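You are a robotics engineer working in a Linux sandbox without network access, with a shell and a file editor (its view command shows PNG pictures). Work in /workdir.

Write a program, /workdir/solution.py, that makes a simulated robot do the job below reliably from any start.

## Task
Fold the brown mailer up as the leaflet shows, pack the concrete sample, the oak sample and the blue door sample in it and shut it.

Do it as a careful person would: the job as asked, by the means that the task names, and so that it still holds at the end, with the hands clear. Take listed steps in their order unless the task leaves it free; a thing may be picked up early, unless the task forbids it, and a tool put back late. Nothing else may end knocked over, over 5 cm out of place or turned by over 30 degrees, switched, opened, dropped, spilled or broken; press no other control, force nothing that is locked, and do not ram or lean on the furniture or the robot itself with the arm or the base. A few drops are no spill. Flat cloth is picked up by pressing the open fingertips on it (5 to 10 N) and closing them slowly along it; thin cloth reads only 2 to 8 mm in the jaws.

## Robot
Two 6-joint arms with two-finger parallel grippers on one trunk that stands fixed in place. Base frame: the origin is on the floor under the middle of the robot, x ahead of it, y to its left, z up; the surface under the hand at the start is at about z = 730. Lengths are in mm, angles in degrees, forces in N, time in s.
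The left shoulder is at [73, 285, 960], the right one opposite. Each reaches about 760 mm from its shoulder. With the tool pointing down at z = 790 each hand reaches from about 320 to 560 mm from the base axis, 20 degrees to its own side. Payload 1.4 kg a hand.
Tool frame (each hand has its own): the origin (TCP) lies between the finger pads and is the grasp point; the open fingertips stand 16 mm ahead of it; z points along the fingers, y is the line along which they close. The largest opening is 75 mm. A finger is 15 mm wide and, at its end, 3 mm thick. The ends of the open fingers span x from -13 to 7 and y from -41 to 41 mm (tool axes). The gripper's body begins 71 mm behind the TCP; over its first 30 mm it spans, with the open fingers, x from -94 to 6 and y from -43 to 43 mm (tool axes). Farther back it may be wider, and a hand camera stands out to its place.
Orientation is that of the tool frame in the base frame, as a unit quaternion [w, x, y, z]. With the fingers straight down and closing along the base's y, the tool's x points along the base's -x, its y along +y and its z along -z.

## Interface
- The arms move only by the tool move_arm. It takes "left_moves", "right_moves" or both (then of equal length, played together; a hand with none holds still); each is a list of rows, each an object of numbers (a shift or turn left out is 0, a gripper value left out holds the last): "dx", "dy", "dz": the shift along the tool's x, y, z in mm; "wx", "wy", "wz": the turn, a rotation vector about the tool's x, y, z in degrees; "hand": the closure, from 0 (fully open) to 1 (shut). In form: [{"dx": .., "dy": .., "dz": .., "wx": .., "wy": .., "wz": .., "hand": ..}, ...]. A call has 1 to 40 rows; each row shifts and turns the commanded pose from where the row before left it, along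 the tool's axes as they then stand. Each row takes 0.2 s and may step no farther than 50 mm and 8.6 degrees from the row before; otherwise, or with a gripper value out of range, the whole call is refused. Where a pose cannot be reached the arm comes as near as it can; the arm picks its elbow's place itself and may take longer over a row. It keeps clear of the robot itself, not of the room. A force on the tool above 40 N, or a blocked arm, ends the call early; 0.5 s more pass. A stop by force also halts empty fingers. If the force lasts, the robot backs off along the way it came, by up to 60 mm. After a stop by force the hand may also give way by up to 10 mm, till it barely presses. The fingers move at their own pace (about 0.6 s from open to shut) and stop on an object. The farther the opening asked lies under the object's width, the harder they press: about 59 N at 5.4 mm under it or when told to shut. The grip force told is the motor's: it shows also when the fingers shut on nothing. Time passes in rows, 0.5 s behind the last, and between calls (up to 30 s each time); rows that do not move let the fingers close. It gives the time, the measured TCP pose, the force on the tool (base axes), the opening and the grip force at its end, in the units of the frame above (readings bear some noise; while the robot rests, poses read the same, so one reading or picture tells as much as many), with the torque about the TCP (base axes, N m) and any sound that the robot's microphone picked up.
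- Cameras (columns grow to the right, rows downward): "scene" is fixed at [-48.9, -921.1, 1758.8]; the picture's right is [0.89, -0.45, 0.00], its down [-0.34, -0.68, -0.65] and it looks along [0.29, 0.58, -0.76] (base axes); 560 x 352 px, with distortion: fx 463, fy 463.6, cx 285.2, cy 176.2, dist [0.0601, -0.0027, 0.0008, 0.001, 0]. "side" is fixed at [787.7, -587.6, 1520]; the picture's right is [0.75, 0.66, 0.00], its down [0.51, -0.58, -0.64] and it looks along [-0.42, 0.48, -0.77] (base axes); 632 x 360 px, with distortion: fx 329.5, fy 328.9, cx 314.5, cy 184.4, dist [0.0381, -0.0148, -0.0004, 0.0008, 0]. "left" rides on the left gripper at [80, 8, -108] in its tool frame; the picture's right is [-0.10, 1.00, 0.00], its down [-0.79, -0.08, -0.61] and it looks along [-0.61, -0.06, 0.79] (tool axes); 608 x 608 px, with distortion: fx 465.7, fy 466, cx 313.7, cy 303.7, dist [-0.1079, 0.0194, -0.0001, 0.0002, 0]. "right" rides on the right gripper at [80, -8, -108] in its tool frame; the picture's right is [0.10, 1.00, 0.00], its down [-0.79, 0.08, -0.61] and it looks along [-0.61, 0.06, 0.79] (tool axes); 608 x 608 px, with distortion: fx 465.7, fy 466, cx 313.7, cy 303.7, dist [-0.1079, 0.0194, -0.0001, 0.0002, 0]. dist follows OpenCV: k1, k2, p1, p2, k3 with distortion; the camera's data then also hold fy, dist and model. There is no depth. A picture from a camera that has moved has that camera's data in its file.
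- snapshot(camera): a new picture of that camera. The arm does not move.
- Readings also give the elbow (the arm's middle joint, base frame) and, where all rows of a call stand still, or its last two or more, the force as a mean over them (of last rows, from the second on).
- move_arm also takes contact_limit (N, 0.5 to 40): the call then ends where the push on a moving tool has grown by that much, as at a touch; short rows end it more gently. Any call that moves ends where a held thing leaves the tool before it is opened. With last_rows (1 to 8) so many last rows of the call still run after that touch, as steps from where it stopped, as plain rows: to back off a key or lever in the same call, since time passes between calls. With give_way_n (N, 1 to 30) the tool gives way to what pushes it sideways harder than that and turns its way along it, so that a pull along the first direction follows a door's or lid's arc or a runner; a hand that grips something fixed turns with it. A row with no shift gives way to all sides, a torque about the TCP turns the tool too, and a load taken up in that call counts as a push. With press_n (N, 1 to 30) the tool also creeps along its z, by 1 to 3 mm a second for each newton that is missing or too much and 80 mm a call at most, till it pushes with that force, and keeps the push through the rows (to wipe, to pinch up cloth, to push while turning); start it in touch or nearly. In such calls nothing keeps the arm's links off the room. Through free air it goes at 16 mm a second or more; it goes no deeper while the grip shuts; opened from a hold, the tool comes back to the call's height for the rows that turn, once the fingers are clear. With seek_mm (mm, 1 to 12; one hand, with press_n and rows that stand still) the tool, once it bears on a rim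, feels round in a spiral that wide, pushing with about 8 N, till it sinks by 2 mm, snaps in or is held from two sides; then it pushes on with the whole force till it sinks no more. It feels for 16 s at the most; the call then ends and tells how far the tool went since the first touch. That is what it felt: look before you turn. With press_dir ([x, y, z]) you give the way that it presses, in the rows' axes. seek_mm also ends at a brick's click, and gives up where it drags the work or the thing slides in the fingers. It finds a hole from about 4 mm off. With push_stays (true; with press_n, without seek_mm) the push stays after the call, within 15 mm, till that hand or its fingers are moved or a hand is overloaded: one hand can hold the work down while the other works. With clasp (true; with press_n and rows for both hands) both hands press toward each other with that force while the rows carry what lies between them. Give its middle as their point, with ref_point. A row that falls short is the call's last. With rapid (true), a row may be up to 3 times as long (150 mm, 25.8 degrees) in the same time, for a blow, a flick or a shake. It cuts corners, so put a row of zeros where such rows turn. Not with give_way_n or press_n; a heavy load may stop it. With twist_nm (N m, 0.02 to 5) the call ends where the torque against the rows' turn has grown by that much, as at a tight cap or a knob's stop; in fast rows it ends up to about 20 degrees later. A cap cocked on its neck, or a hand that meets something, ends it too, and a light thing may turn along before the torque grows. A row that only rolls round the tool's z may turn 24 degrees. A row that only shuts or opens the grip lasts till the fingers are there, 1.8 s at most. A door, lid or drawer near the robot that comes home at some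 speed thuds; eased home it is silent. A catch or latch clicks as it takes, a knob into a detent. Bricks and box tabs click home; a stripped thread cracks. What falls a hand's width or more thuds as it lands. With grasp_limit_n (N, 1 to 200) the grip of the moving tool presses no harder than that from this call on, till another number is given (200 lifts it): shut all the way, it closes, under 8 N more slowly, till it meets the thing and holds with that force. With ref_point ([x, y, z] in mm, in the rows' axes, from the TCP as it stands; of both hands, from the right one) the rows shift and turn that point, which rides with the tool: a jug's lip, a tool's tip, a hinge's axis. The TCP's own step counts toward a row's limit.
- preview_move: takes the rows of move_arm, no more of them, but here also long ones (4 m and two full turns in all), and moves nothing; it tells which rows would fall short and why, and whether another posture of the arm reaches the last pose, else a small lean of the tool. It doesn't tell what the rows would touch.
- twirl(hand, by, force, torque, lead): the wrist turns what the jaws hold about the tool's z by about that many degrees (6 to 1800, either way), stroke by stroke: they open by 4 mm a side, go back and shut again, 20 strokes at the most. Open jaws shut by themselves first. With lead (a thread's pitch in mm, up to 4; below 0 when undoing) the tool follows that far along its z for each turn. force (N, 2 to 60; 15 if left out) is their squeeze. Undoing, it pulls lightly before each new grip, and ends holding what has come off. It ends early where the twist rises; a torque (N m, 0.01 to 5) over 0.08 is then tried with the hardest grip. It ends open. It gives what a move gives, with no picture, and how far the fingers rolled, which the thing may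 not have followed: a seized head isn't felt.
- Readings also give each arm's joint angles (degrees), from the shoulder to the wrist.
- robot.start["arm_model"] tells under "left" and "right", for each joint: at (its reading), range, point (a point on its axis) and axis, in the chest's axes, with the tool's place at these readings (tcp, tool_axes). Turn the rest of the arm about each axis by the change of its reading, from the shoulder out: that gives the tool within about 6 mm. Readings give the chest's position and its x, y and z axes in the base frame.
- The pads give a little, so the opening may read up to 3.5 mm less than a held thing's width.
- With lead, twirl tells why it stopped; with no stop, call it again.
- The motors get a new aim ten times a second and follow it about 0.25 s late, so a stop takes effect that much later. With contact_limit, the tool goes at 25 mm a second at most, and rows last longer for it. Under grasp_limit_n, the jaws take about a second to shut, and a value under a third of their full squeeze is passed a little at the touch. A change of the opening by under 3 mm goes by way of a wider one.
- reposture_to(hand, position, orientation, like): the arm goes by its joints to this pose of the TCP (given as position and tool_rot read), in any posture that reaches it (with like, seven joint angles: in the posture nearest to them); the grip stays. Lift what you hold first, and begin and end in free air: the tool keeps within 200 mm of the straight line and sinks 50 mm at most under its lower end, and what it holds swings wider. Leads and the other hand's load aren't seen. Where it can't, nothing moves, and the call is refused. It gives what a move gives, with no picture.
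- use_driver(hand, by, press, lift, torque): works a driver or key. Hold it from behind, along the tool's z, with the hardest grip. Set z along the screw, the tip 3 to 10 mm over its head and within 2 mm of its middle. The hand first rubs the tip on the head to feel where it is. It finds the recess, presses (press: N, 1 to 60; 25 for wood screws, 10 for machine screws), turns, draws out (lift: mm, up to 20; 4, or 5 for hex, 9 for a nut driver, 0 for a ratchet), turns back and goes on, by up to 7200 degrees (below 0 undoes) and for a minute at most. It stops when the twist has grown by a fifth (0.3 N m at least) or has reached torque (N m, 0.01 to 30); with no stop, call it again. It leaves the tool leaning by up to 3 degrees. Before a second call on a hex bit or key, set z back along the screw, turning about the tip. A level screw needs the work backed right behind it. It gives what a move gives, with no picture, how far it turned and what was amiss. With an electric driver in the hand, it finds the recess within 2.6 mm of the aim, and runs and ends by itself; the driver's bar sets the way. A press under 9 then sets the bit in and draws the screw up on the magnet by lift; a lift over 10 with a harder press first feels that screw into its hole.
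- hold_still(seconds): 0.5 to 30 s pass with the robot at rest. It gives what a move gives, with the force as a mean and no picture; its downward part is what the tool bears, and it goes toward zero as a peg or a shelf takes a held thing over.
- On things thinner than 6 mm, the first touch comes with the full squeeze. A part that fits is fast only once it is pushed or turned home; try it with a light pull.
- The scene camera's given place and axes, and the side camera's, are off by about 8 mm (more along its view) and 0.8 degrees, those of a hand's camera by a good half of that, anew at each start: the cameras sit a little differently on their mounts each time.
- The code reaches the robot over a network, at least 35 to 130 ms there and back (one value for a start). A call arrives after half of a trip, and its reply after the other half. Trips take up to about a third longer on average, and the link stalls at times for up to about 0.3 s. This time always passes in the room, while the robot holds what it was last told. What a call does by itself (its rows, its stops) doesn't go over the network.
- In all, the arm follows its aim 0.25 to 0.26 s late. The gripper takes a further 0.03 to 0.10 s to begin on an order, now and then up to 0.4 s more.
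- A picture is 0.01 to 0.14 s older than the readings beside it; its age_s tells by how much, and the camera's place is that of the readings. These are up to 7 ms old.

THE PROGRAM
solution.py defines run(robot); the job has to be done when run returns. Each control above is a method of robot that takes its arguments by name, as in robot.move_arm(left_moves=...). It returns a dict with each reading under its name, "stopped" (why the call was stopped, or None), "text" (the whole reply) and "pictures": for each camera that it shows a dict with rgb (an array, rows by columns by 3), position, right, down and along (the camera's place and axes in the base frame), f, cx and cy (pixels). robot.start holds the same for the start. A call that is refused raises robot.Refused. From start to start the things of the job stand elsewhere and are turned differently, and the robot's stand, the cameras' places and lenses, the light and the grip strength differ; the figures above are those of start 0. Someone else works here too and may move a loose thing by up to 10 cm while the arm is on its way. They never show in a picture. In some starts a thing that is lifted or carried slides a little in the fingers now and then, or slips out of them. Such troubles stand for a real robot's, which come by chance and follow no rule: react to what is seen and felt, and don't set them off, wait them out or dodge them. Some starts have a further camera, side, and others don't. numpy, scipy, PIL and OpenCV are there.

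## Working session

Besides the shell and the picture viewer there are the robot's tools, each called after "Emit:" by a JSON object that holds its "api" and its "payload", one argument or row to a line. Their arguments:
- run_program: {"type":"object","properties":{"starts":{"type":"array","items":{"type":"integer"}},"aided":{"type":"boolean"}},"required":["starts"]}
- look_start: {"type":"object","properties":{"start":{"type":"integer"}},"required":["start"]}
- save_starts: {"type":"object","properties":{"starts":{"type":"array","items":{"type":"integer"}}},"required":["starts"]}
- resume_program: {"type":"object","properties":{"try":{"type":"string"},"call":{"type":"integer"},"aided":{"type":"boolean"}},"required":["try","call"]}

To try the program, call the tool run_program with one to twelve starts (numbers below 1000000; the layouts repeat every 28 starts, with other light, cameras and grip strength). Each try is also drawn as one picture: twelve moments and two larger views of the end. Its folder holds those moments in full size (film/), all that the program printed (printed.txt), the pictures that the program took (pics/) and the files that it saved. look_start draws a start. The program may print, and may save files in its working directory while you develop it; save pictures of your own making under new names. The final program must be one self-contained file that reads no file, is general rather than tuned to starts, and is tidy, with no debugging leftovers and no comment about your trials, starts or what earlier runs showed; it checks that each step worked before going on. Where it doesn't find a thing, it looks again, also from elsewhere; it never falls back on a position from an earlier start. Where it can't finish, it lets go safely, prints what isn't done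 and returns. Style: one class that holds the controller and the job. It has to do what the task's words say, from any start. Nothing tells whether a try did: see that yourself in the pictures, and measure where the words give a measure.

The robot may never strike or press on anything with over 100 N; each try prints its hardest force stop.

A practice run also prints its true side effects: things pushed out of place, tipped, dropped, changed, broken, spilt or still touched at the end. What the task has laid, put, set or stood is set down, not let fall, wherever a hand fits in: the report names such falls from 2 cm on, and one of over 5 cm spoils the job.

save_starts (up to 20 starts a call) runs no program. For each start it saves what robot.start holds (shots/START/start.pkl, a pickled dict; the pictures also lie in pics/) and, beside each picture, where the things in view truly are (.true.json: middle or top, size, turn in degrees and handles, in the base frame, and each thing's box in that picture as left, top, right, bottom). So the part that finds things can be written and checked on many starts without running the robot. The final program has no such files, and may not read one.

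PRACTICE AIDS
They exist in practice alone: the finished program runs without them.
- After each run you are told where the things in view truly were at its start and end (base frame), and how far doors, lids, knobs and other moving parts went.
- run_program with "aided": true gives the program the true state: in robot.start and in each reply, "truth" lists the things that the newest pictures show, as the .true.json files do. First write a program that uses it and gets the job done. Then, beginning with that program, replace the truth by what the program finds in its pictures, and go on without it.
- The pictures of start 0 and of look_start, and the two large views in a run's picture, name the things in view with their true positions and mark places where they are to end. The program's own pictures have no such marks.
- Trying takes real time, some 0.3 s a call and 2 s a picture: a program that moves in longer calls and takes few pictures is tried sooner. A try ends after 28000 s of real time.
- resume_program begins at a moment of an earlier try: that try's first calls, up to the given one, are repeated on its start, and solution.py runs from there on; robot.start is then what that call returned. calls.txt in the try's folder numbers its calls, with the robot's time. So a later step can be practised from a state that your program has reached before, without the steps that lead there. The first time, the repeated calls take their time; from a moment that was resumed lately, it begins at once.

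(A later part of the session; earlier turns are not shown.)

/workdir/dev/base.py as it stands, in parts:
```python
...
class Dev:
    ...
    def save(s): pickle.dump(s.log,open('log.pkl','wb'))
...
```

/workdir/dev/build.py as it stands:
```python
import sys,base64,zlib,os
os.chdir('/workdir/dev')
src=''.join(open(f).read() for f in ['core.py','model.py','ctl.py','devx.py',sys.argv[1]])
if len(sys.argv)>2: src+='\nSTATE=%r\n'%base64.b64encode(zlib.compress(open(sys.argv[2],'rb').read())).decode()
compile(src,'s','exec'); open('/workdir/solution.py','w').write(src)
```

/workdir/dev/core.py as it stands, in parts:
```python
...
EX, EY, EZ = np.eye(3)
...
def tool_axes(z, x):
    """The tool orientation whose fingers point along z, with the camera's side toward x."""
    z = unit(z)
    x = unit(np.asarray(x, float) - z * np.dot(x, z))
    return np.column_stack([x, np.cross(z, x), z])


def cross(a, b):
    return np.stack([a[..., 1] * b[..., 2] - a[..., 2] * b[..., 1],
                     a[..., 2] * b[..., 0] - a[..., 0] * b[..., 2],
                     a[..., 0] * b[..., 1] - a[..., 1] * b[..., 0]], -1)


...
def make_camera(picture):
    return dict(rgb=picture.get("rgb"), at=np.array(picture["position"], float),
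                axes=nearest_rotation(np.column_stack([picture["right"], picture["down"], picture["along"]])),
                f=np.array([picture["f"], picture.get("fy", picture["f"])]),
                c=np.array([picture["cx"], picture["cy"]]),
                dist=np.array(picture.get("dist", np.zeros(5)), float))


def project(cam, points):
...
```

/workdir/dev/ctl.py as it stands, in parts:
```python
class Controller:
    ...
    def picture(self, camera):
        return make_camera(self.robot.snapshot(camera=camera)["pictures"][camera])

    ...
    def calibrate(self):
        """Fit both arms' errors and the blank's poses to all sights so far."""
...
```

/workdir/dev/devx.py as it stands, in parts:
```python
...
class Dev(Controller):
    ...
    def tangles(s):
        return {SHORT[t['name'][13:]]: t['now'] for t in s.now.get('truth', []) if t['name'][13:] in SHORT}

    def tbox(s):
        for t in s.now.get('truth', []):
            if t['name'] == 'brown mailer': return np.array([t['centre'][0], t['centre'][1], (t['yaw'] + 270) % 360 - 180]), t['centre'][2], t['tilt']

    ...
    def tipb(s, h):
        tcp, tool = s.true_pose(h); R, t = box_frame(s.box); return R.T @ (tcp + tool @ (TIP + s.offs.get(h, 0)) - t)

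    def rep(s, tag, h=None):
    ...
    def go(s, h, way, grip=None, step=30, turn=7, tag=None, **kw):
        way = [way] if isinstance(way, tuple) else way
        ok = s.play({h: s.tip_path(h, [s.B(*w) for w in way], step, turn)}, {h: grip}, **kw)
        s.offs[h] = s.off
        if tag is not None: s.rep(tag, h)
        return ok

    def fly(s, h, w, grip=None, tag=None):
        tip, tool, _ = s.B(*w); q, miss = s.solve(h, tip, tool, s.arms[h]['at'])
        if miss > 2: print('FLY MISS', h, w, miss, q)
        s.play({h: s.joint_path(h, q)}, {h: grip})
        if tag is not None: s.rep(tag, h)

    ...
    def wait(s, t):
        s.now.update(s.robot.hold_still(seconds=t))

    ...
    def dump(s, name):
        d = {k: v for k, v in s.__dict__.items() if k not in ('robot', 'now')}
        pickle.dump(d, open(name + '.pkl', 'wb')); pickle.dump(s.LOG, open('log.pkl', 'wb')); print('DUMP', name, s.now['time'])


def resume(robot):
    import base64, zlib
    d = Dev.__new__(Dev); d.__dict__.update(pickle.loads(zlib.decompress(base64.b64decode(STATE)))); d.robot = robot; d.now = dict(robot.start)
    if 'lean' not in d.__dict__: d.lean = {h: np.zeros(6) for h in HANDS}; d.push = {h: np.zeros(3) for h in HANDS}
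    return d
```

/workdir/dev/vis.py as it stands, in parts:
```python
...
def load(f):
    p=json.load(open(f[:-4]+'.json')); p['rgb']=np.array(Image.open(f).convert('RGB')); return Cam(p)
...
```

Emit:
{"api": "resume_program", "payload": {
  "try": "005_start1",
  "call": 33,
  "aided": true
}}

```text
start 1: the program ran to its end; ended at 84 s after 25 calls; force stops 0; side effects: sample mailer is still touched; picture: runs/008_start1/film.png
truly, at the start (base frame, mm): brown mailer middle [300.0, -241.0, 731.0], turned -83.0 degrees; concrete sample middle [301.0, 103.0, 738.0], turned 117.0 degrees; brown mailer inside top [304.0, -241.0, 733.0], turned -83.0 degrees; oak sample middle [421.0, 29.0, 738.0], turned 101.0 degrees; blue door sample middle [414.0, 224.0, 738.0], turned 171.0 degrees; brown mailer left inner wall middle [274.0, -24.0, 731.0], turned to 0.0 degrees (shut 90.0, open 0.0); brown mailer left wall top middle [278.0, -63.0, 731.0], turned to 0.0 degrees (shut 90.0, open 0.0); brown mailer left outer wall middle [283.0, -102.0, 731.0], turned to 0.0 degrees (shut 90.0, open 0.0); brown mailer back wall middle [398.0, -229.0, 731.0], turned to 0.0 degrees (shut 90.0, open 0.0); brown mailer left back ear middle [381.0, -103.0, 731.0], turned to 0.0 degrees (shut 90.0, open 0.0); brown mailer front wall middle [203.0, -253.0, 731.0], turned to -0.0 degrees (shut 90.0, open 0.0); brown mailer right outer wall middle [318.0, -380.0, 731.0], turned to 0.0 degrees (shut 90.0, open 0.0); brown mailer right back ear middle [412.0, -356.0, 731.0], turned to 0.0 degrees (shut 90.0, open 0.0); brown mailer right front ear middle [220.0, -380.0, 731.0], turned to 0.0 degrees (shut 90.0, open 0.0); brown mailer left lid wing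 middle [479.0, -99.0, 731.0], turned to 0.0 degrees (shut 90.0, open 0.0); brown mailer left front ear middle [189.0, -126.0, 731.0], turned to 0.0 degrees (shut 90.0, open 0.0)
truly, at the end (base frame, mm): brown mailer middle [301.0, -241.0, 731.0], turned -83.0 degrees; concrete sample middle [301.0, 103.0, 738.0], turned 117.0 degrees; brown mailer inside top [305.0, -241.0, 733.0], turned -83.0 degrees; oak sample middle [421.0, 29.0, 738.0], turned 101.0 degrees; blue door sample middle [414.0, 224.0, 738.0], turned 171.0 degrees; brown mailer right back ear middle [412.0, -356.0, 732.0], turned to 0.0 degrees (shut 90.0, open 0.0); brown mailer left outer wall middle [283.0, -102.0, 731.0], turned to 0.0 degrees (shut 90.0, open 0.0); brown mailer right wall top middle [323.0, -420.0, 732.0], turned to -0.0 degrees (shut 90.0, open 0.0); brown mailer back wall middle [398.0, -229.0, 731.0], turned to 0.0 degrees (shut 90.0, open 0.0); brown mailer right outer wall middle [318.0, -380.0, 731.0], turned to 0.0 degrees (shut 90.0, open 0.0); brown mailer left back ear middle [381.0, -103.0, 732.0], turned to 0.0 degrees (shut 90.0, open 0.0); brown mailer front wall middle [204.0, -253.0, 732.0], turned to 0.0 degrees (shut 90.0, open 0.0); brown mailer left wall top middle [278.0, -63.0, 732.0], turned to -0.0 degrees (shut 90.0, open 0.0); brown mailer right lid wing middle [508.0, -336.0, 732.0], turned to -0.0 degrees (shut 90.0, open 0.0); brown mailer left front ear middle [189.0, -127.0, 732.0], turned to 0.0 degrees (shut 90.0, open 0.0); brown mailer right inner wall middle [327.0, -459.0, 732.0], turned to -0.0 degrees (shut 90.0, open 0.0)
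truly, parts that move: brown mailer left inner wall turns from 90 (shut) to 0 (open) degrees: 0 at the start, 0 to 0 on the way, -0 at the end; brown mailer left wall top turns from 90 (shut) to 0 (open) degrees: 0 at the start, 0 to 0 on the way, -0 at the end; brown mailer left outer wall turns from 90 (shut) to 0 (open) degrees: 0 at the start, 0 to 0 on the way, 0 at the end; brown mailer back wall turns from 90 (shut) to 0 (open) degrees: 0 at the start, 0 to 0 on the way, 0 at the end; brown mailer left back ear turns from 90 (shut) to 0 (open) degrees: 0 at the start, 0 to 0 on the way, 0 at the end; brown mailer front wall turns from 90 (shut) to 0 (open) degrees: -0 at the start, -0 to -0 on the way, 0 at the end; brown mailer right outer wall turns from 90 (shut) to 0 (open) degrees: 0 at the start, 0 to 0 on the way, 0 at the end; brown mailer right back ear turns from 90 (shut) to 0 (open) degrees: 0 at the start, 0 to 8.8 on the way, 0 at the end
hold t60 l [ 7.6 53.8  0.4] e [-2.4  3.8 -2.6] F [-1.8  4.4 23.1] w 0.0  [-1.  -0.1  0.1] 731.0 0 
above t64 r [  92.1 -165.1    6.9] e [ 0.1 -1.1  0.9] F [ 0.1 -0.8  1.4] w 30.0  [-1.  -0.1  0.1] 731.0 0 
down t65 r [  92.1 -165.5    1.2] e [ 0.1 -1.5  0.2] F [-1.2  0.6  6.6] w 30.2  [-1.  -0.1  0.1] 731.0 0 
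light t66 r [  92.2 -165.     1.9] e [ 0.2 -1.   0.7] F [ 1.  -1.2  3.1] w 30.0  [-1.  -0.1  0.1] 731.0 0 
in t67 r [  92.2 -163.3    2.1] e [ 0.2 -7.3  0.8] F [ 1.9 -4.8  4. ] w 30.3  [-1.  -0.1  0.1] 731.0 0 
in t68 r [  92.3 -154.4    2.3] e [0.3 1.6 1.1] F [ 1.9 -5.3  3.6] w 30.4  [-1.  -0.1  0.1] 731.0 0 
in t68 r [  92.1 -153.1    2.6] e [0.1 2.9 1.3] F [ 2.5 -8.   3.7] w 30.5  [-1.  -0.1  0.1] 731.0 0 
arc 2 t69 r [  92.3 -153.2    2.8] e [ 0.3  3.2 -0.4] F [ 1.8 -8.2  1.1] w 30.5  [-1.  -0.1  0.1] 731.0 0 
arc 4 t70 r [  92.2 -153.3    3.1] e [ 0.2  2.9 -2. ] F [ 1.9 -5.9 -0.4] w 30.5  [-1.  -0.1  0.1] 731.0 0 
arc 7 t71 r [  92.7 -153.     4.5] e [ 0.7  3.  -3.6] F [ 0.  -6.3 -0.6] w 30.5 Rbackear=2 [-1.  -0.1  0.1] 731.0 0 
arc 10 t72 r [  92.3 -152.8    7.8] e [ 0.3  2.7 -3.2] F [ 1.4 -5.2  0.2] w 30.5 Rbackear=5 [-1.  -0.1  0.1] 731.0 0 
arc 15 t73 r [  92.7 -152.8   11.8] e [ 0.7  1.6 -4. ] F [ 2.  -7.3 -1.8] w 30.5 Rbackear=9 [-1.  -0.1  0.1] 731.0 0 
arc 20 t74 r [  90.8 -140.2   19.1] e [-1.2 12.8 -1.5] F [ 1.2 -0.3 -0.3] w 30.0  [-1.  -0.1  0.1] 731.0 0 
arc 30 t75 r [  89.2 -129.6   27.1] e [-2.8 19.3 -2.4] F [ 0.2 -0.4 -1.1] w 30.0  [-1.  -0.1  0.1] 731.0 0 
arc 45 t77 r [  90.4 -125.5   38.2] e [-1.5 14.4 -3. ] F [ 0.6  0.2 -1.2] w 30.0  [-1.  -0.1  0.1] 731.0 0 
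off t78 r [  93.  -175.2   40.9] e [ 1.  -0.2  0.9] F [-3.3  1.6  0.3] w 30.0  [-0.  -0.1  0.1] 731.0 0 
wait t84 r [  93.4 -175.3   41.1] e [ 1.4 -0.3  1.1] F [-0.5  0.4 -0.4] w 30.0  [-0.  -0.1  0.1] 731.0 0 
DUMP s 84.1
```

```bash
cd /workdir; ls runs/008_start1/pics; python - <<'E'
from PIL import Image
import glob
fs=sorted(glob.glob('runs/008_start1/pics/*right.png'))[:2]+sorted(glob.glob('runs/007_start1/pics/*right.png'))[:2]
W=Image.new('RGB',(1400,1400))
for i,f in enumerate(fs):
    W.paste(Image.open(f).crop((210,180,350,320)).resize((700,700),Image.BICUBIC),((i%2)*700,(i//2)*700))
W.resize((1100,1100)).save('/tmp/m.png')
E
```

```text
049_right.json
049_right.png
050_scene.json
050_scene.png
056_right.json
056_right.png
067_right.json
067_right.png
068_scene.json
068_scene.png
072_right.json
072_right.png
```

View /tmp/m.png

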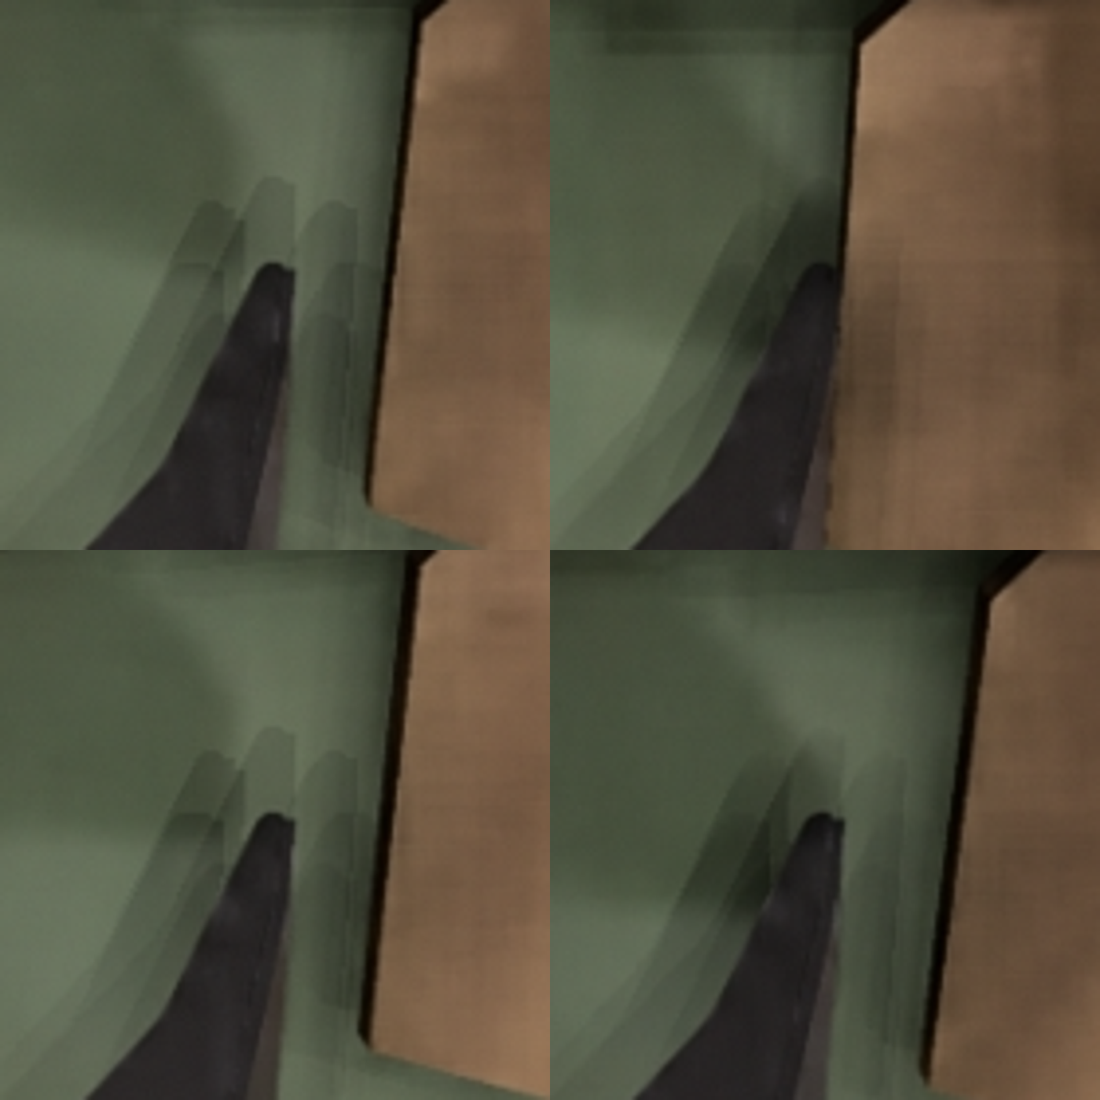

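```bash
cd /workdir/dev; cat > e7.py <<'E'


def run(robot):
    d = resume(robot); d.sights.pop(7); d.calibrate(); d.calibrate()
    Z = [0.2, -0.5, -0.85]; X = [-0.3, 1, 0]; N0 = (0, 0, 0)
    d.fly('left', ([10, 50, 80], Z, X)); d.go('left', [([10, 50, 10], Z, X), ([10, 50, 3], Z, X), ([10, 50, 3], Z, X, N0, (0, 0, -15))], step=10, tag='hold')
    for k, (tilt, N) in enumerate(((2, 12), (15, 14), (-6, 12), (30, 14))):
        a = np.radians(tilt); Z = [0, np.sin(a), -np.cos(a)]; X = [-1, 0, 0]; O = (2, -37.5, 0) if tilt > 5 else (2, -1.5, 0)
        if tilt <= 5: O = (6.5, 0, 0); X = [0, 1, 0]
        print('--', tilt, N)
        if tilt <= 5 and k == 0: pass
        d.fly('right', ([92, -165, 70], Z, X, O), grip=0 if tilt > 5 else 1)
        d.go('right', ([92, -159, 6], Z, X, O))
        if k == 0: d.picture('scene')
        d.go('right', ([92, -158, 2], Z, X, O, (0, 0, -1)), tag='down')
        z0 = d.tipb('right')[2]
        d.go('right', ([92, -156, z0], Z, X, O, (0, N / 2, -1)), step=3)
        d.go('right', ([92, -156, z0], Z, X, O, (0, N, -4)), step=3, tag='in')
        for ang in (8, 16, 26, 40):
            r = 56.4; t = np.radians(ang)
            d.go('right', ([92, -100 - r * np.cos(t), z0 + r * np.sin(t)], Z, X, O, (0, N * np.cos(t), -N * np.sin(t))), step=6, tag='arc %d' % ang)
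            if d.tangles().get('right back ear', 0) < ang * 0.2 and ang > 10: break
        d.go('right', ([92, -175, 50], Z, X, O), step=10, tag='off')
    d.dump('s')
E
python build.py e7.py ../runs/005_start1/cal.pkl
```

```text
(no output)
```

Emit:
{"api": "resume_program", "payload": {
  "try": "005_start1",
  "call": 33,
  "aided": true
}}

```text
start 1: the program ran to its end; ended at 111 s after 41 calls; force stops 0; side effects: sample mailer is still touched; picture: runs/009_start1/film.png
truly, at the start (base frame, mm): brown mailer middle [300.0, -241.0, 731.0], turned -83.0 degrees; concrete sample middle [301.0, 103.0, 738.0], turned 117.0 degrees; brown mailer inside top [304.0, -241.0, 733.0], turned -83.0 degrees; oak sample middle [421.0, 29.0, 738.0], turned 101.0 degrees; blue door sample middle [414.0, 224.0, 738.0], turned 171.0 degrees; brown mailer left inner wall middle [274.0, -24.0, 731.0], turned to 0.0 degrees (shut 90.0, open 0.0); brown mailer left wall top middle [278.0, -63.0, 731.0], turned to 0.0 degrees (shut 90.0, open 0.0); brown mailer left outer wall middle [283.0, -102.0, 731.0], turned to 0.0 degrees (shut 90.0, open 0.0); brown mailer back wall middle [398.0, -229.0, 731.0], turned to 0.0 degrees (shut 90.0, open 0.0); brown mailer left back ear middle [381.0, -103.0, 731.0], turned to 0.0 degrees (shut 90.0, open 0.0); brown mailer front wall middle [203.0, -253.0, 731.0], turned to -0.0 degrees (shut 90.0, open 0.0); brown mailer right outer wall middle [318.0, -380.0, 731.0], turned to 0.0 degrees (shut 90.0, open 0.0); brown mailer right back ear middle [412.0, -356.0, 731.0], turned to 0.0 degrees (shut 90.0, open 0.0); brown mailer right front ear middle [220.0, -380.0, 731.0], turned to 0.0 degrees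 (shut 90.0, open 0.0); brown mailer left lid wing middle [479.0, -99.0, 731.0], turned to 0.0 degrees (shut 90.0, open 0.0); brown mailer left front ear middle [189.0, -126.0, 731.0], turned to 0.0 degrees (shut 90.0, open 0.0)
truly, at the end (base frame, mm): brown mailer middle [303.0, -240.0, 731.0], turned -82.0 degrees; concrete sample middle [301.0, 103.0, 738.0], turned 117.0 degrees; brown mailer inside top [307.0, -240.0, 733.0], turned -82.0 degrees; oak sample middle [421.0, 29.0, 738.0], turned 101.0 degrees; blue door sample middle [414.0, 224.0, 738.0], turned 171.0 degrees; brown mailer right back ear middle [417.0, -350.0, 742.0], turned to 22.9 degrees (shut 90.0, open 0.0); brown mailer left outer wall middle [282.0, -102.0, 731.0], turned to 0.0 degrees (shut 90.0, open 0.0); brown mailer back wall middle [400.0, -226.0, 731.0], turned to 0.0 degrees (shut 90.0, open 0.0); brown mailer left back ear middle [380.0, -100.0, 732.0], turned to 0.0 degrees (shut 90.0, open 0.0); brown mailer right outer wall middle [323.0, -379.0, 732.0], turned to 0.1 degrees (shut 90.0, open 0.0); brown mailer front wall middle [206.0, -255.0, 732.0], turned to 0.0 degrees (shut 90.0, open 0.0); brown mailer left wall top middle [276.0, -62.0, 732.0], turned to -0.0 degrees (shut 90.0, open 0.0); brown mailer right wall top middle [329.0, -418.0, 732.0], turned to -0.0 degrees (shut 90.0, open 0.0); brown mailer left front ear middle [188.0, -128.0, 732.0], turned to 0.0 degrees (shut 90.0, open 0.0); brown mailer right lid wing middle [513.0, -330.0, 732.0], turned to -0.0 degrees (shut 90.0, open 0.0); brown mailer right inner wall middle [335.0, -457.0, 732.0], turned to -0.0 degrees (shut 90.0, open 0.0)
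truly, parts that move: brown mailer left inner wall turns from 90 (shut) to 0 (open) degrees: 0 at the start, 0 to 0 on the way, -0 at the end; brown mailer left wall top turns from 90 (shut) to 0 (open) degrees: 0 at the start, 0 to 0 on the way, -0 at the end; brown mailer left outer wall turns from 90 (shut) to 0 (open) degrees: 0 at the start, 0 to 0 on the way, 0 at the end; brown mailer back wall turns from 90 (shut) to 0 (open) degrees: 0 at the start, 0 to 0.1 on the way, 0 at the end; brown mailer left back ear turns from 90 (shut) to 0 (open) degrees: 0 at the start, 0 to 0 on the way, 0 at the end; brown mailer front wall turns from 90 (shut) to 0 (open) degrees: -0 at the start, -0 to -0 on the way, 0 at the end; brown mailer right outer wall turns from 90 (shut) to 0 (open) degrees: 0 at the start, 0 to 0.2 on the way, 0.1 at the end; brown mailer right back ear turns from 90 (shut) to 0 (open) degrees: 0 at the start, -0.1 to 50.7 on the way, 22.9 at the end
[ 0.2  0.7 -1.3] F [ 0.3  0.6 -1.7] w 0.0  [1.  0.9 1.1] 731.0 0 
-- 15 14
down t77 r [  91.8 -159.     2.3] e [-0.2 -1.1  0.3] F [-0.6  0.2  2. ] w 75.4  [ 1.  -0.1  1.1] 731.0 0 
in t79 r [  91.3 -149.6    1.8] e [-0.7  6.4 -0.5] F [ -0.4 -11.1   7.7] w 75.4  [ 1.  -0.1  1.1] 731.0 0 
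arc 8 t80 r [  91.7 -150.2    6.2] e [-0.3  5.6 -4. ] F [ 1.9 -9.5 -0.4] w 75.4 Rbackear=4 [1.  0.9 1.1] 731.0 0 
arc 16 t81 r [  92.7 -149.    12.8] e [ 0.7  5.2 -5. ] F [ 1.7 -9.3 -0.4] w 75.4 Rbackear=11 [1.  0.9 1.1] 731.0 0 
arc 26 t82 r [  92.8 -147.1   20.7] e [ 0.9  3.5 -6.3] F [-1.4 -7.7  0.7] w 75.4 Rbackear=19 [1.  0.9 1.1] 731.0 0 
arc 40 t83 r [  88.6 -119.4   33.1] e [-3.4 23.8 -5.4] F [ 1.1 -1.3 -2. ] w 75.4 Rbackear=6 [1.  0.9 1.1] 731.0 0 
off t84 r [  92.1 -174.4   49.8] e [ 0.1  0.6 -0.2] F [-2.2  1.9  0. ] w 75.4 Rbackear=6 [1.  0.9 1.1] 731.0 0 
-- -6 12
down t90 r [  90.2 -157.5    1.9] e [-1.8  0.5 -0.1] F [-2.5  1.5  1.7] w 0.0 Rbackear=6 [1.  0.9 1.1] 731.0 0 
in t92 r [  89.1 -150.     1.2] e [-2.9  6.  -0.7] F [  0.3 -12.1   7.4] w 0.0 Rbackear=5 [1.  0.9 1.1] 731.0 0 
arc 8 t93 r [  90.5 -149.1    7.6] e [-1.5  6.8 -2.2] F [  0.1 -10.8   0.4] w 0.0 Rbackear=11 [2.  0.9 1.1] 731.0 0 
arc 16 t94 r [  90.2 -147.4   14.7] e [-1.8  6.8 -2.7] F [ 2.3 -8.7  0.5] w 0.0 Rbackear=18 [2.  0.9 1.1] 731.0 0 
arc 26 t95 r [  90.4 -144.5   22.4] e [-1.6  6.2 -4.2] F [ 0.9 -7.8  1.1] w 0.0 Rbackear=27 [2.  0.9 1.1] 731.0 0 
arc 40 t96 r [  89.8 -137.7   34.1] e [-2.1  5.5 -4.1] F [ 1.7 -7.6  3. ] w 0.0 Rbackear=41 [2.  0.9 1.1] 731.0 0 
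off t98 r [  91.8 -174.    51.3] e [-0.2  1.   1.3] F [-1.2  0.7 -0.5] w 0.0 Rbackear=16 [2.  0.9 1.1] 731.0 0 
-- 30 14
down t103 r [  90.9 -160.5    2.8] e [-1.1 -2.5  0.8] F [-0.3 -0.9  3.6] w 74.3 Rbackear=16 [2.  0.9 1.1] 731.0 0 
in t105 r [  88.3 -125.6    7.4] e [-3.7 30.4  4.5] F [-1.  -0.1 -0.7] w 74.7 Rbackear=32 [2.  0.9 1.1] 731.0 0 
arc 8 t106 r [  87.1 -122.2   16.8] e [-4.9 33.7  6.1] F [-0.3  0.1 -1.2] w 74.7 Rbackear=40 [2.  0.9 1.1] 731.0 0 
arc 16 t107 r [  88.2 -122.1   22. ] e [-3.8 32.1  3.7] F [ 1.5 -1.5 -0.9] w 74.7 Rbackear=44 [2.  0.9 1.1] 731.0 0 
arc 26 t108 r [  89.9 -123.7   27.9] e [-2.  27.   0.4] F [ 1.  -1.6 -2.5] w 74.7 Rbackear=47 [2.  0.9 1.1] 731.0 0 
arc 40 t110 r [  91.8 -124.5   34.3] e [-0.2 18.7 -4.8] F [ 1.7 -2.3 -0.7] w 74.7 Rbackear=51 [2.  0.9 1.1] 731.0 0 
off t111 r [  92.4 -173.5   49. ] e [ 0.4  1.5 -1. ] F [-3.3  1.9 -0.1] w 74.6 Rbackear=23 [2.  0.9 1.1] 731.0 0 
DUMP s 111.0
```

```bash
cd /workdir; head -9 runs/009_start1/printed.txt; tail -12 runs/009_start1/calls.txt | cut -c1-200; ls pics | head; ls runs/004_start3/pics runs/003_start0/pics | head -60
```

```text
hold t60 l [ 7.7 54.1  0.5] e [-2.3  4.1 -2.5] F [-1.3  3.8 23.8] w 0.0  [-1.  -0.1  0.1] 731.0 0 
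-- 2 12
down t66 r [  91.8 -158.8    2.1] e [-0.1 -0.8  0.1] F [-0.  -0.4  1.6] w 0.0  [-1.  -0.1  0.1] 731.0 0 
in t68 r [  90.9 -152.3    1.9] e [-1.1  3.7 -0.2] F [  0.8 -11.8   7.7] w 0.0  [-1.  -0.1  0.1] 731.0 0 
arc 8 t69 r [  94.1 -150.8    6.8] e [ 2.1  5.1 -3.2] F [ 0.1 -8.3  0.5] w 0.0 Rbackear=4 [1.  0.9 1.1] 731.0 0 
arc 16 t70 r [  83.6 -123.2   20.2] e [-8.4 31.   2.5] F [ 1.  -0.4 -0.4] w 0.0  [1.  0.9 1.1] 731.0 0 
off t71 r [  92.2 -174.3   48.7] e [ 0.2  0.7 -1.3] F [ 0.3  0.6 -1.7] w 0.0  [1.  0.9 1.1] 731.0 0 
-- 15 14
down t77 r [  91.8 -159.     2.3] e [-0.2 -1.1  0.3] F [-0.6  0.2  2. ] w 75.4  [ 1.  -0.1  1.1] 731.0 0 
63 96.1 s move_arm
64 97.5 s move_arm
65 101.0 s move_arm
66 102.2 s move_arm
67 103.1 s move_arm
68 104.1 s move_arm
69 105.1 s move_arm
70 106.1 s move_arm
71 107.2 s move_arm
72 108.2 s move_arm
73 109.6 s move_arm
74 111.0 s move_arm
runs/003_start0/pics:
000_left.json
000_left.png
000_right.json
000_right.png
000_scene.json
000_scene.png
000_side.json
000_side.png
003_right.json
003_right.png
006_right.json
006_right.png
008_right.json
008_right.png
010_right.json
010_right.png
013_right.json
013_right.png
015_right.json
015_right.png
019_left.json
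019_left.png
021_left.json
021_left.png
023_left.json
023_left.png
027_left.json
027_left.png
028_scene.json
028_scene.png
029_side.json
029_side.png

runs/004_start3/pics:
000_left.json
000_left.png
000_right.json
000_right.png
000_scene.json
000_scene.png
000_side.json
000_side.png
010_right.json
010_right.png
012_right.json
012_right.png
015_right.json
015_right.png
017_right.json
017_right.png
020_right.json
020_right.png
022_right.json
022_right.png
025_right.json
025_right.png
027_right.json
027_right.png
030_right.json
```

```bash
cd /workdir/dev; cat > e8.py <<'E'


def run(robot):
    d = resume(robot); d.picture('scene'); d.box = d.tbox()[0] + [0.7, 0, 0]
    a = np.radians(28); Z = [0, np.sin(a), -np.cos(a)]; X = [-1, 0, 0]
    d.go('right', ([92, -175, 50], Z, X), grip=1); d.go('right', [([92, -170, 10], Z, X), ([92, -140, 8], Z, X)], step=10, tag='under')
    def P(ang, r=42, off=4):
        t = np.radians(ang); return ([92, -100 - r * np.cos(t) - off * np.sin(t), 1.5 + r * np.sin(t) - off * np.cos(t)], Z, X)
    last = 10
    for top, hold, back in ((90, 0, 40), (90, 15, 40), (115, 0, 50), (135, 0, 60), (155, 0, 70), (175, 0, 75)):
        d.go('right', [P(x) for x in np.linspace(last, top, 6)], step=10, tag='to %d' % top)
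        if hold: d.wait(hold); d.rep('held', 'right')
        d.go('right', [P(x) for x in np.linspace(top, back, 6)], step=10, tag='  back'); last = back
    d.wait(20); d.rep('wait', 'right')
    d.picture('right'); d.dump('s')
E
python build.py e8.py ../runs/009_start1/s.pkl
```

```text
(no output)
```

Emit:
{"api": "resume_program", "payload": {
  "try": "009_start1",
  "call": 74,
  "aided": true
}}

```text
start 1: the program ran to its end; ended at 181 s after 18 calls; force stops 0; side effects: sample mailer is still touched; picture: runs/010_start1/film.png
truly, at the start (base frame, mm): brown mailer middle [300.0, -241.0, 731.0], turned -83.0 degrees; concrete sample middle [301.0, 103.0, 738.0], turned 117.0 degrees; brown mailer inside top [304.0, -241.0, 733.0], turned -83.0 degrees; oak sample middle [421.0, 29.0, 738.0], turned 101.0 degrees; blue door sample middle [414.0, 224.0, 738.0], turned 171.0 degrees; brown mailer left inner wall middle [274.0, -24.0, 731.0], turned to 0.0 degrees (shut 90.0, open 0.0); brown mailer left wall top middle [278.0, -63.0, 731.0], turned to 0.0 degrees (shut 90.0, open 0.0); brown mailer left outer wall middle [283.0, -102.0, 731.0], turned to 0.0 degrees (shut 90.0, open 0.0); brown mailer back wall middle [398.0, -229.0, 731.0], turned to 0.0 degrees (shut 90.0, open 0.0); brown mailer left back ear middle [381.0, -103.0, 731.0], turned to 0.0 degrees (shut 90.0, open 0.0); brown mailer front wall middle [203.0, -253.0, 731.0], turned to -0.0 degrees (shut 90.0, open 0.0); brown mailer right outer wall middle [318.0, -380.0, 731.0], turned to 0.0 degrees (shut 90.0, open 0.0); brown mailer right back ear middle [412.0, -356.0, 731.0], turned to 0.0 degrees (shut 90.0, open 0.0); brown mailer right front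 ear middle [220.0, -380.0, 731.0], turned to 0.0 degrees (shut 90.0, open 0.0); brown mailer left lid wing middle [479.0, -99.0, 731.0], turned to 0.0 degrees (shut 90.0, open 0.0); brown mailer left front ear middle [189.0, -126.0, 731.0], turned to 0.0 degrees (shut 90.0, open 0.0)
truly, at the end (base frame, mm): brown mailer middle [303.0, -240.0, 731.0], turned -81.0 degrees; concrete sample middle [301.0, 103.0, 738.0], turned 117.0 degrees; brown mailer inside top [307.0, -240.0, 733.0], turned -81.0 degrees; oak sample middle [421.0, 29.0, 738.0], turned 101.0 degrees; blue door sample middle [414.0, 224.0, 738.0], turned 171.0 degrees; brown mailer right back ear middle [414.0, -325.0, 759.0], turned to 89.2 degrees (shut 90.0, open 0.0); brown mailer left outer wall middle [282.0, -102.0, 732.0], turned to 0.0 degrees (shut 90.0, open 0.0); brown mailer right outer wall middle [324.0, -379.0, 732.0], turned to 0.1 degrees (shut 90.0, open 0.0); brown mailer back wall middle [400.0, -226.0, 731.0], turned to 0.0 degrees (shut 90.0, open 0.0); brown mailer right lid wing middle [513.0, -329.0, 732.0], turned to -0.0 degrees (shut 90.0, open 0.0); brown mailer left back ear middle [380.0, -100.0, 732.0], turned to 0.0 degrees (shut 90.0, open 0.0); brown mailer front wall middle [206.0, -255.0, 732.0], turned to 0.0 degrees (shut 90.0, open 0.0); brown mailer left wall top middle [276.0, -62.0, 732.0], turned to -0.0 degrees (shut 90.0, open 0.0); brown mailer right wall top middle [330.0, -418.0, 732.0], turned to -0.1 degrees (shut 90.0, open 0.0); brown mailer left front ear middle [188.0, -129.0, 732.0], turned to 0.0 degrees (shut 90.0, open 0.0); brown mailer right inner wall middle [336.0, -457.0, 732.0], turned to -0.0 degrees (shut 90.0, open 0.0)
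truly, parts that move: brown mailer left inner wall turns from 90 (shut) to 0 (open) degrees: 0 at the start, 0 to 0 on the way, -0 at the end; brown mailer left wall top turns from 90 (shut) to 0 (open) degrees: 0 at the start, 0 to 0 on the way, -0 at the end; brown mailer left outer wall turns from 90 (shut) to 0 (open) degrees: 0 at the start, 0 to 0 on the way, 0 at the end; brown mailer back wall turns from 90 (shut) to 0 (open) degrees: 0 at the start, 0 to 0 on the way, 0 at the end; brown mailer left back ear turns from 90 (shut) to 0 (open) degrees: 0 at the start, 0 to 0 on the way, 0 at the end; brown mailer front wall turns from 90 (shut) to 0 (open) degrees: -0 at the start, -0 to -0 on the way, 0 at the end; brown mailer right outer wall turns from 90 (shut) to 0 (open) degrees: 0 at the start, 0 to 0.2 on the way, 0.1 at the end; brown mailer right back ear turns from 90 (shut) to 0 (open) degrees: 0 at the start, 0 to 172 on the way, 89.2 at the end
under t114 r [  91.1 -149.5    5.9] e [-0.9 -9.5 -2.1] F [ 2.5 -6.9  0. ] w 0.0 Rbackear=20 [-0.7  0.   0. ] 731.0 0 
to 90 t117 r [  91.6 -108.2   41.3] e [-0.4 -4.2 -2.2] F [ 1.4 -2.8  0. ] w 0.0 Rbackear=80 [-0.7  0.   0. ] 731.0 0 
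  back t119 r [  92.4 -134.7   26.8] e [0.4 0.  1.4] F [-2.3  1.8  0.1] w 0.0 Rbackear=50 [-0.7  0.   0. ] 731.0 0 
to 90 t121 r [  91.9 -108.4   41.9] e [-0.1 -4.4 -1.6] F [-1.7 -0.2 -0.2] w 0.0 Rbackear=80 [-0.7  0.   0. ] 731.0 0 
held t136 r [  92.2 -108.3   42.2] e [ 0.2 -4.3 -1.3] F [-0.8 -1.  -0.5] w 0.0 Rbackear=81 [-0.7  0.   0. ] 731.0 0 
  back t138 r [  93.2 -135.1   26.7] e [ 1.2 -0.4  1.3] F [ 1.  -0.1  1.7] w 0.0 Rbackear=50 [-0.7  0.   0. ] 731.0 0 
to 115 t141 r [ 92.3 -88.8  39.9] e [ 0.3 -3.  -1.3] F [ 2.8 -2.4 -0.8] w 0.0 Rbackear=109 [-0.7  0.   0. ] 731.0 0 
  back t143 r [  92.7 -129.2   32.4] e [0.7 0.8 1.3] F [-1.9  1.2  0.7] w 0.0 Rbackear=57 [-0.7  0.   0. ] 731.0 0 
to 135 t146 r [ 92.1 -76.1  33.9] e [ 0.1 -3.  -0.1] F [ 3.1 -1.2 -1.3] w 0.0 Rbackear=130 [-0.7  0.   0. ] 731.0 0 
  back t149 r [  93.8 -123.4   36.3] e [1.8 1.  0.4] F [ 2.2 -0.6 -0.3] w 0.0 Rbackear=66 [-0.7  0.   0. ] 731.0 0 
to 155 t152 r [ 92.1 -65.8  23.4] e [ 0.1 -2.2  0.5] F [ 0.1 -1.8  0.6] w 0.0 Rbackear=150 [-0.7  0.   0. ] 731.0 0 
  back t154 r [  93.2 -117.5   41.1] e [1.2 0.6 1.5] F [ 0.1 -0.   0.4] w 0.0 Rbackear=78 [-0.7  0.   0. ] 731.0 0 
to 175 t157 r [ 91.6 -59.9  10.2] e [-0.4 -1.4  1. ] F [-2.7  0.4  1.1] w 0.0 Rbackear=172 [-0.7  0.   0. ] 731.0 0 
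  back t160 r [  91.8 -113.5   41.1] e [-0.2  1.2  0.1] F [-1.5  2.3  0.4] w 0.0 Rbackear=89 [-0.7  0.   0. ] 731.0 0 
wait t181 r [  92.  -113.8   41. ] e [0.  0.9 0. ] F [-0.4  0.6  0.1] w 0.0 Rbackear=89 [-0.7  0.   0. ] 731.0 0 
DUMP s 180.8
```

```bash
cd /workdir/dev; cat vis.py; cat > lay.py <<'E'
exec(open('core.py').read()); exec(open('model.py').read())
import pickle,json,sys
from PIL import Image,ImageDraw
def top(cam,x0,x1,y0,y1,res):
    xs=np.arange(x1,x0,-res); ys=np.arange(y1,y0,-res)
    P=np.stack([*np.meshgrid(xs,ys,indexing='ij'),np.full((len(xs),len(ys)),730.)],-1)
    px=project(cam,P).astype(np.float32)
    return cv2.remap(cam['rgb'],px[...,0],px[...,1],cv2.INTER_LINEAR)
ims=[]
x0,x1,y0,y1,res=50,950,-750,550,3.4
for s in map(int,sys.argv[1:]):
    st=pickle.load(open(f'../shots/{s}/start.pkl','rb'))
    im=Image.fromarray(top(make_camera(st['pictures']['scene']),x0,x1,y0,y1,res)); d=ImageDraw.Draw(im)
    f=lambda x,y:((y1-y)/res,(x1-x)/res)
    for x in range(200,901,200): d.line([f(x,y0),f(x,y1)],fill=(255,255,255) if x==400 else (120,120,120))
    for y in range(-600,501,300): d.line([f(x0,y),f(x1,y)],fill=(255,255,255) if y==0 else (120,120,120))
    d.text((3,3),str(s),fill=(255,255,0)); ims.append(im)
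w,h=ims[0].size; W=Image.new('RGB',(w*4,h*((len(ims)+3)//4)))
for i,m in enumerate(ims): W.paste(m,(i%4*w,i//4*h))
W.save('/tmp/m.png')
E
python lay.py $(seq 0 15); cp /tmp/m.png /tmp/m1.png; python lay.py $(seq 16 27)
```

```text
import json,pickle,glob,numpy as np,cv2
from PIL import Image
from kin import *
class Cam:
    def __init__(s,p):
        s.rgb=p.get('rgb'); s.t=np.array(p['position'],float)
        u,_,v=np.linalg.svd(np.column_stack([p['right'],p['down'],p['along']])); s.R=u@v
        s.f=np.array([p['f'],p.get('fy',p['f'])]); s.c=np.array([p['cx'],p['cy']]); s.d=np.array(p.get('dist',[0]*5),float)
    def proj(s,P,R=None,t=None):
        R=s.R if R is None else R; t=s.t if t is None else t
        X=(np.asarray(P,float)-t)@R; z=np.maximum(X[...,2],1e-3); x=X[...,0]/z; y=X[...,1]/z
        r2=np.minimum(x*x+y*y,2.0); k1,k2,p1,p2,k3=s.d; g=1+r2*(k1+r2*(k2+r2*k3))
        return np.stack([x*g+2*p1*x*y+p2*(r2+2*x*x),y*g+p1*(r2+2*y*y)+2*p2*x*y],-1)*s.f+s.c
    def ray(s,uv):
        K=np.array([[s.f[0],0,s.c[0]],[0,s.f[1],s.c[1]],[0,0,1]])
        x=cv2.undistortPoints(np.asarray(uv,float).reshape(-1,1,2),K,s.d).reshape(-1,2)
        return np.c_[x,np.ones(len(x))]@s.R.T
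    def onz(s,uv,z):
        r=s.ray(uv); return s.t+r*((z-s.t[2])/r[:,2])[:,None]
def load(f):
    p=json.load(open(f[:-4]+'.json')); p['rgb']=np.array(Image.open(f).convert('RGB')); return Cam(p)
def truth(s):
    T={}
    for f in glob.glob(f'/workdir/shots/{s}/pics/*.true.json'):
        for t in json.load(open(f))['things']: T[t['name']]=t
    return T
NOM={'':(0,0),' back wall':(98,0),' front wall':(-98,0),' left back ear':(96.5,127.7),' right back ear':(96.5,-127.7),' left front ear':(-96.6,127.7),' right front ear':(-96.6,-127.7),' left inner wall':(0,219.2),' right inner wall':(0,-219.2),' left outer wall':(0,140),' right outer wall':(0,-140),' lid':(194.3,0),' left wall top':(0,179.9),' right wall top':(0,-179.9)}
def truepose(T):
    A=np.array([v for k,v in NOM.items() if 'brown mailer'+k in T]);B=np.array([T['brown mailer'+k]['centre'][:2] for k in NOM if 'brown mailer'+k in T])
    a=A-A.mean(0);b=B-B.mean(0); th=np.arctan2((a[:,0]*b[:,1]-a[:,1]*b[:,0]).sum(),(a*b).sum())
    R=rv([0,0,np.degrees(th)]); return R,np.r_[B.mean(0)-R[:2,:2]@A.mean(0),730.]
def rect(c,R,t,z=3,sc=2,x0=-160,x1=340,y0=-280,y1=280):
    X,Y=np.meshgrid(np.arange(x0,x1,1/sc),np.arange(y1,y0,-1/sc))
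    uv=c.proj(np.stack([X,Y,0*X+z],-1)@R.T+t).astype(np.float32)
    return cv2.remap(c.rgb,uv[...,0],uv[...,1],cv2.INTER_CUBIC)
```

View /tmp/m1.png

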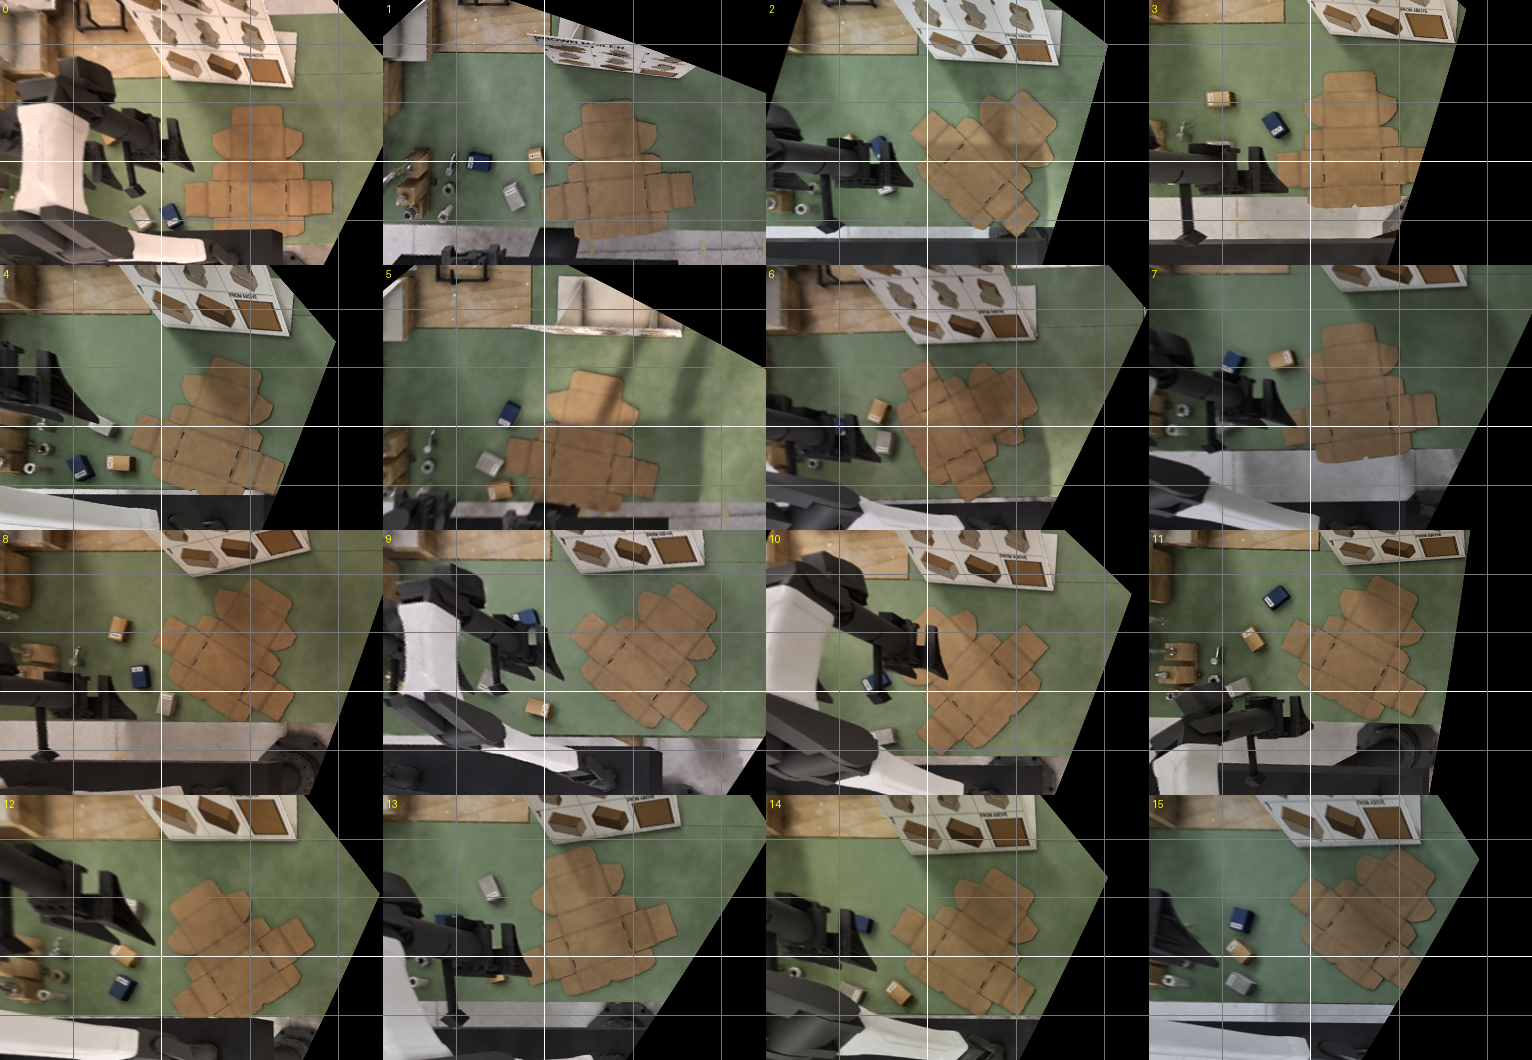

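View /tmp/m.png

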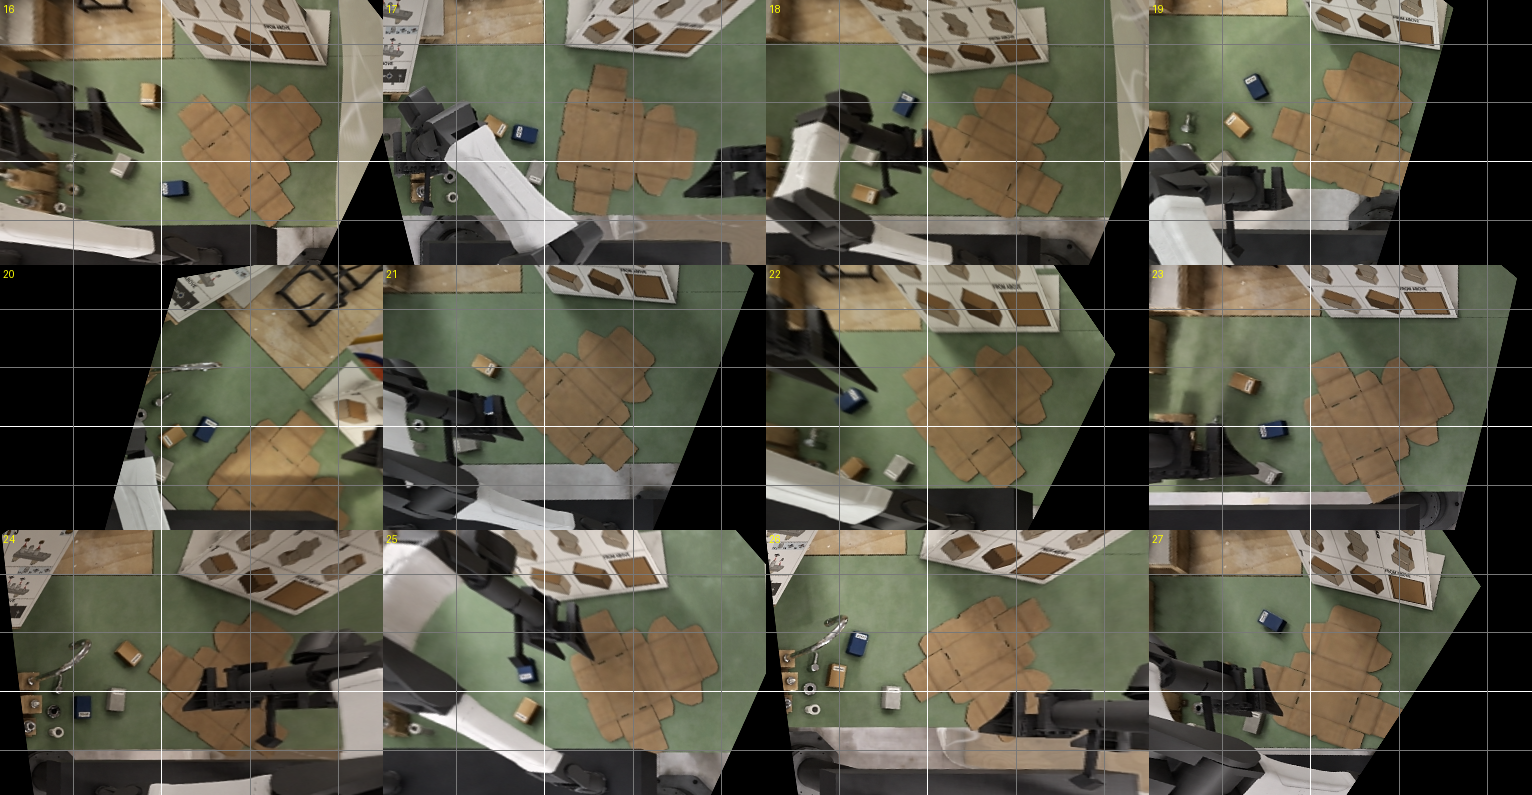

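```bash
cd /workdir/dev; cat >> devx.py <<'E'


def _lift(d, h, H, u, r, angs, tilt=10, N=14, side=1, out=0):
    H = np.array(H, float); u = np.array(u, float); a = np.radians(tilt); v = np.cross(EZ, u) * side
    Z = -u * np.sin(a) - EZ * np.cos(a) - v * np.tan(np.radians(out)); T = tool_axes(Z, v)
    O = (2, 37.5 * np.sign(T[:, 1] @ u), 0)
    d.fly(h, (H + u * (r + 10) + 60 * EZ, Z, v, O), grip=0)
    d.go(h, (H + u * (r + 4) + 8 * EZ, Z, v, O))
    d.go(h, (H + u * (r + 3) + 1.5 * EZ, Z, v, O, (0, 0, -1)), tag='down')
    z0 = d.tipb(h)[2]
    d.go(h, [(H + u * r + z0 * EZ, Z, v, O, -u * N / 2 - EZ), (H + u * r + z0 * EZ, Z, v, O, -u * N - 3 * EZ)], step=3, tag='in')
    for ang in angs:
        t = np.radians(ang); w = u * np.cos(t) + EZ * np.sin(t)
        d.go(h, (H + w * r + z0 * EZ, Z, v, O, -w * N), step=8, tag='arc %d' % ang)
    d.go(h, (H + w * (r + 12) + z0 * EZ, Z, v, O), step=10, tag='off')


def _arc(H, u, r, Z, X, off=4):
    H = np.array(H, float); u = np.array(u, float)
    def P(ang, r=r, push=0):
        t = np.radians(ang); n = -u * np.sin(t) + EZ * np.cos(t)
        return (H + 1.5 * EZ + r * (u * np.cos(t) + EZ * np.sin(t)) - off * n, Z, X, (0, 0, 0), n * push)
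    return P
E
cat > e9.py <<'E'


def run(robot):
    d = resume(robot); d.picture('scene'); d.box = d.tbox()[0]
    a = np.radians(5); Z = [0.1, np.sin(a), -np.cos(a)]; X = [-1, 0, 0]
    d.go('right', [([92, -120, 80], Z, X), ([92, -85, 80], Z, X), ([92, -85, 42], Z, X)])
    P = _arc([92, -100, 0], [0, -1, 0], 42, Z, X, -4)
    for low in (60, 30, 3):
        d.go('right', [P(x) for x in np.linspace(100, low, 6)], step=10, tag='to %d' % low)
        d.go('right', [P(x) for x in np.linspace(low, 110, 6)], step=10, tag='  back')
    d.go('right', ([92, -85, 90], Z, X))
    _lift(d, 'right', [0, -179.8, 0], [0, -1, 0], 73.1, (8, 16, 26, 36, 48), side=-1, out=12)
    d.picture('scene'); d.dump('s')
E
python build.py e9.py ../runs/010_start1/s.pkl; tail -1 ../runs/010_start1/calls.txt
```

```text
92 180.8 s snapshot
```

Emit:
{"api": "resume_program", "payload": {
  "try": "010_start1",
  "call": 93,
  "aided": true
}}

```text
refused: call: 1 to 92 in that try
```

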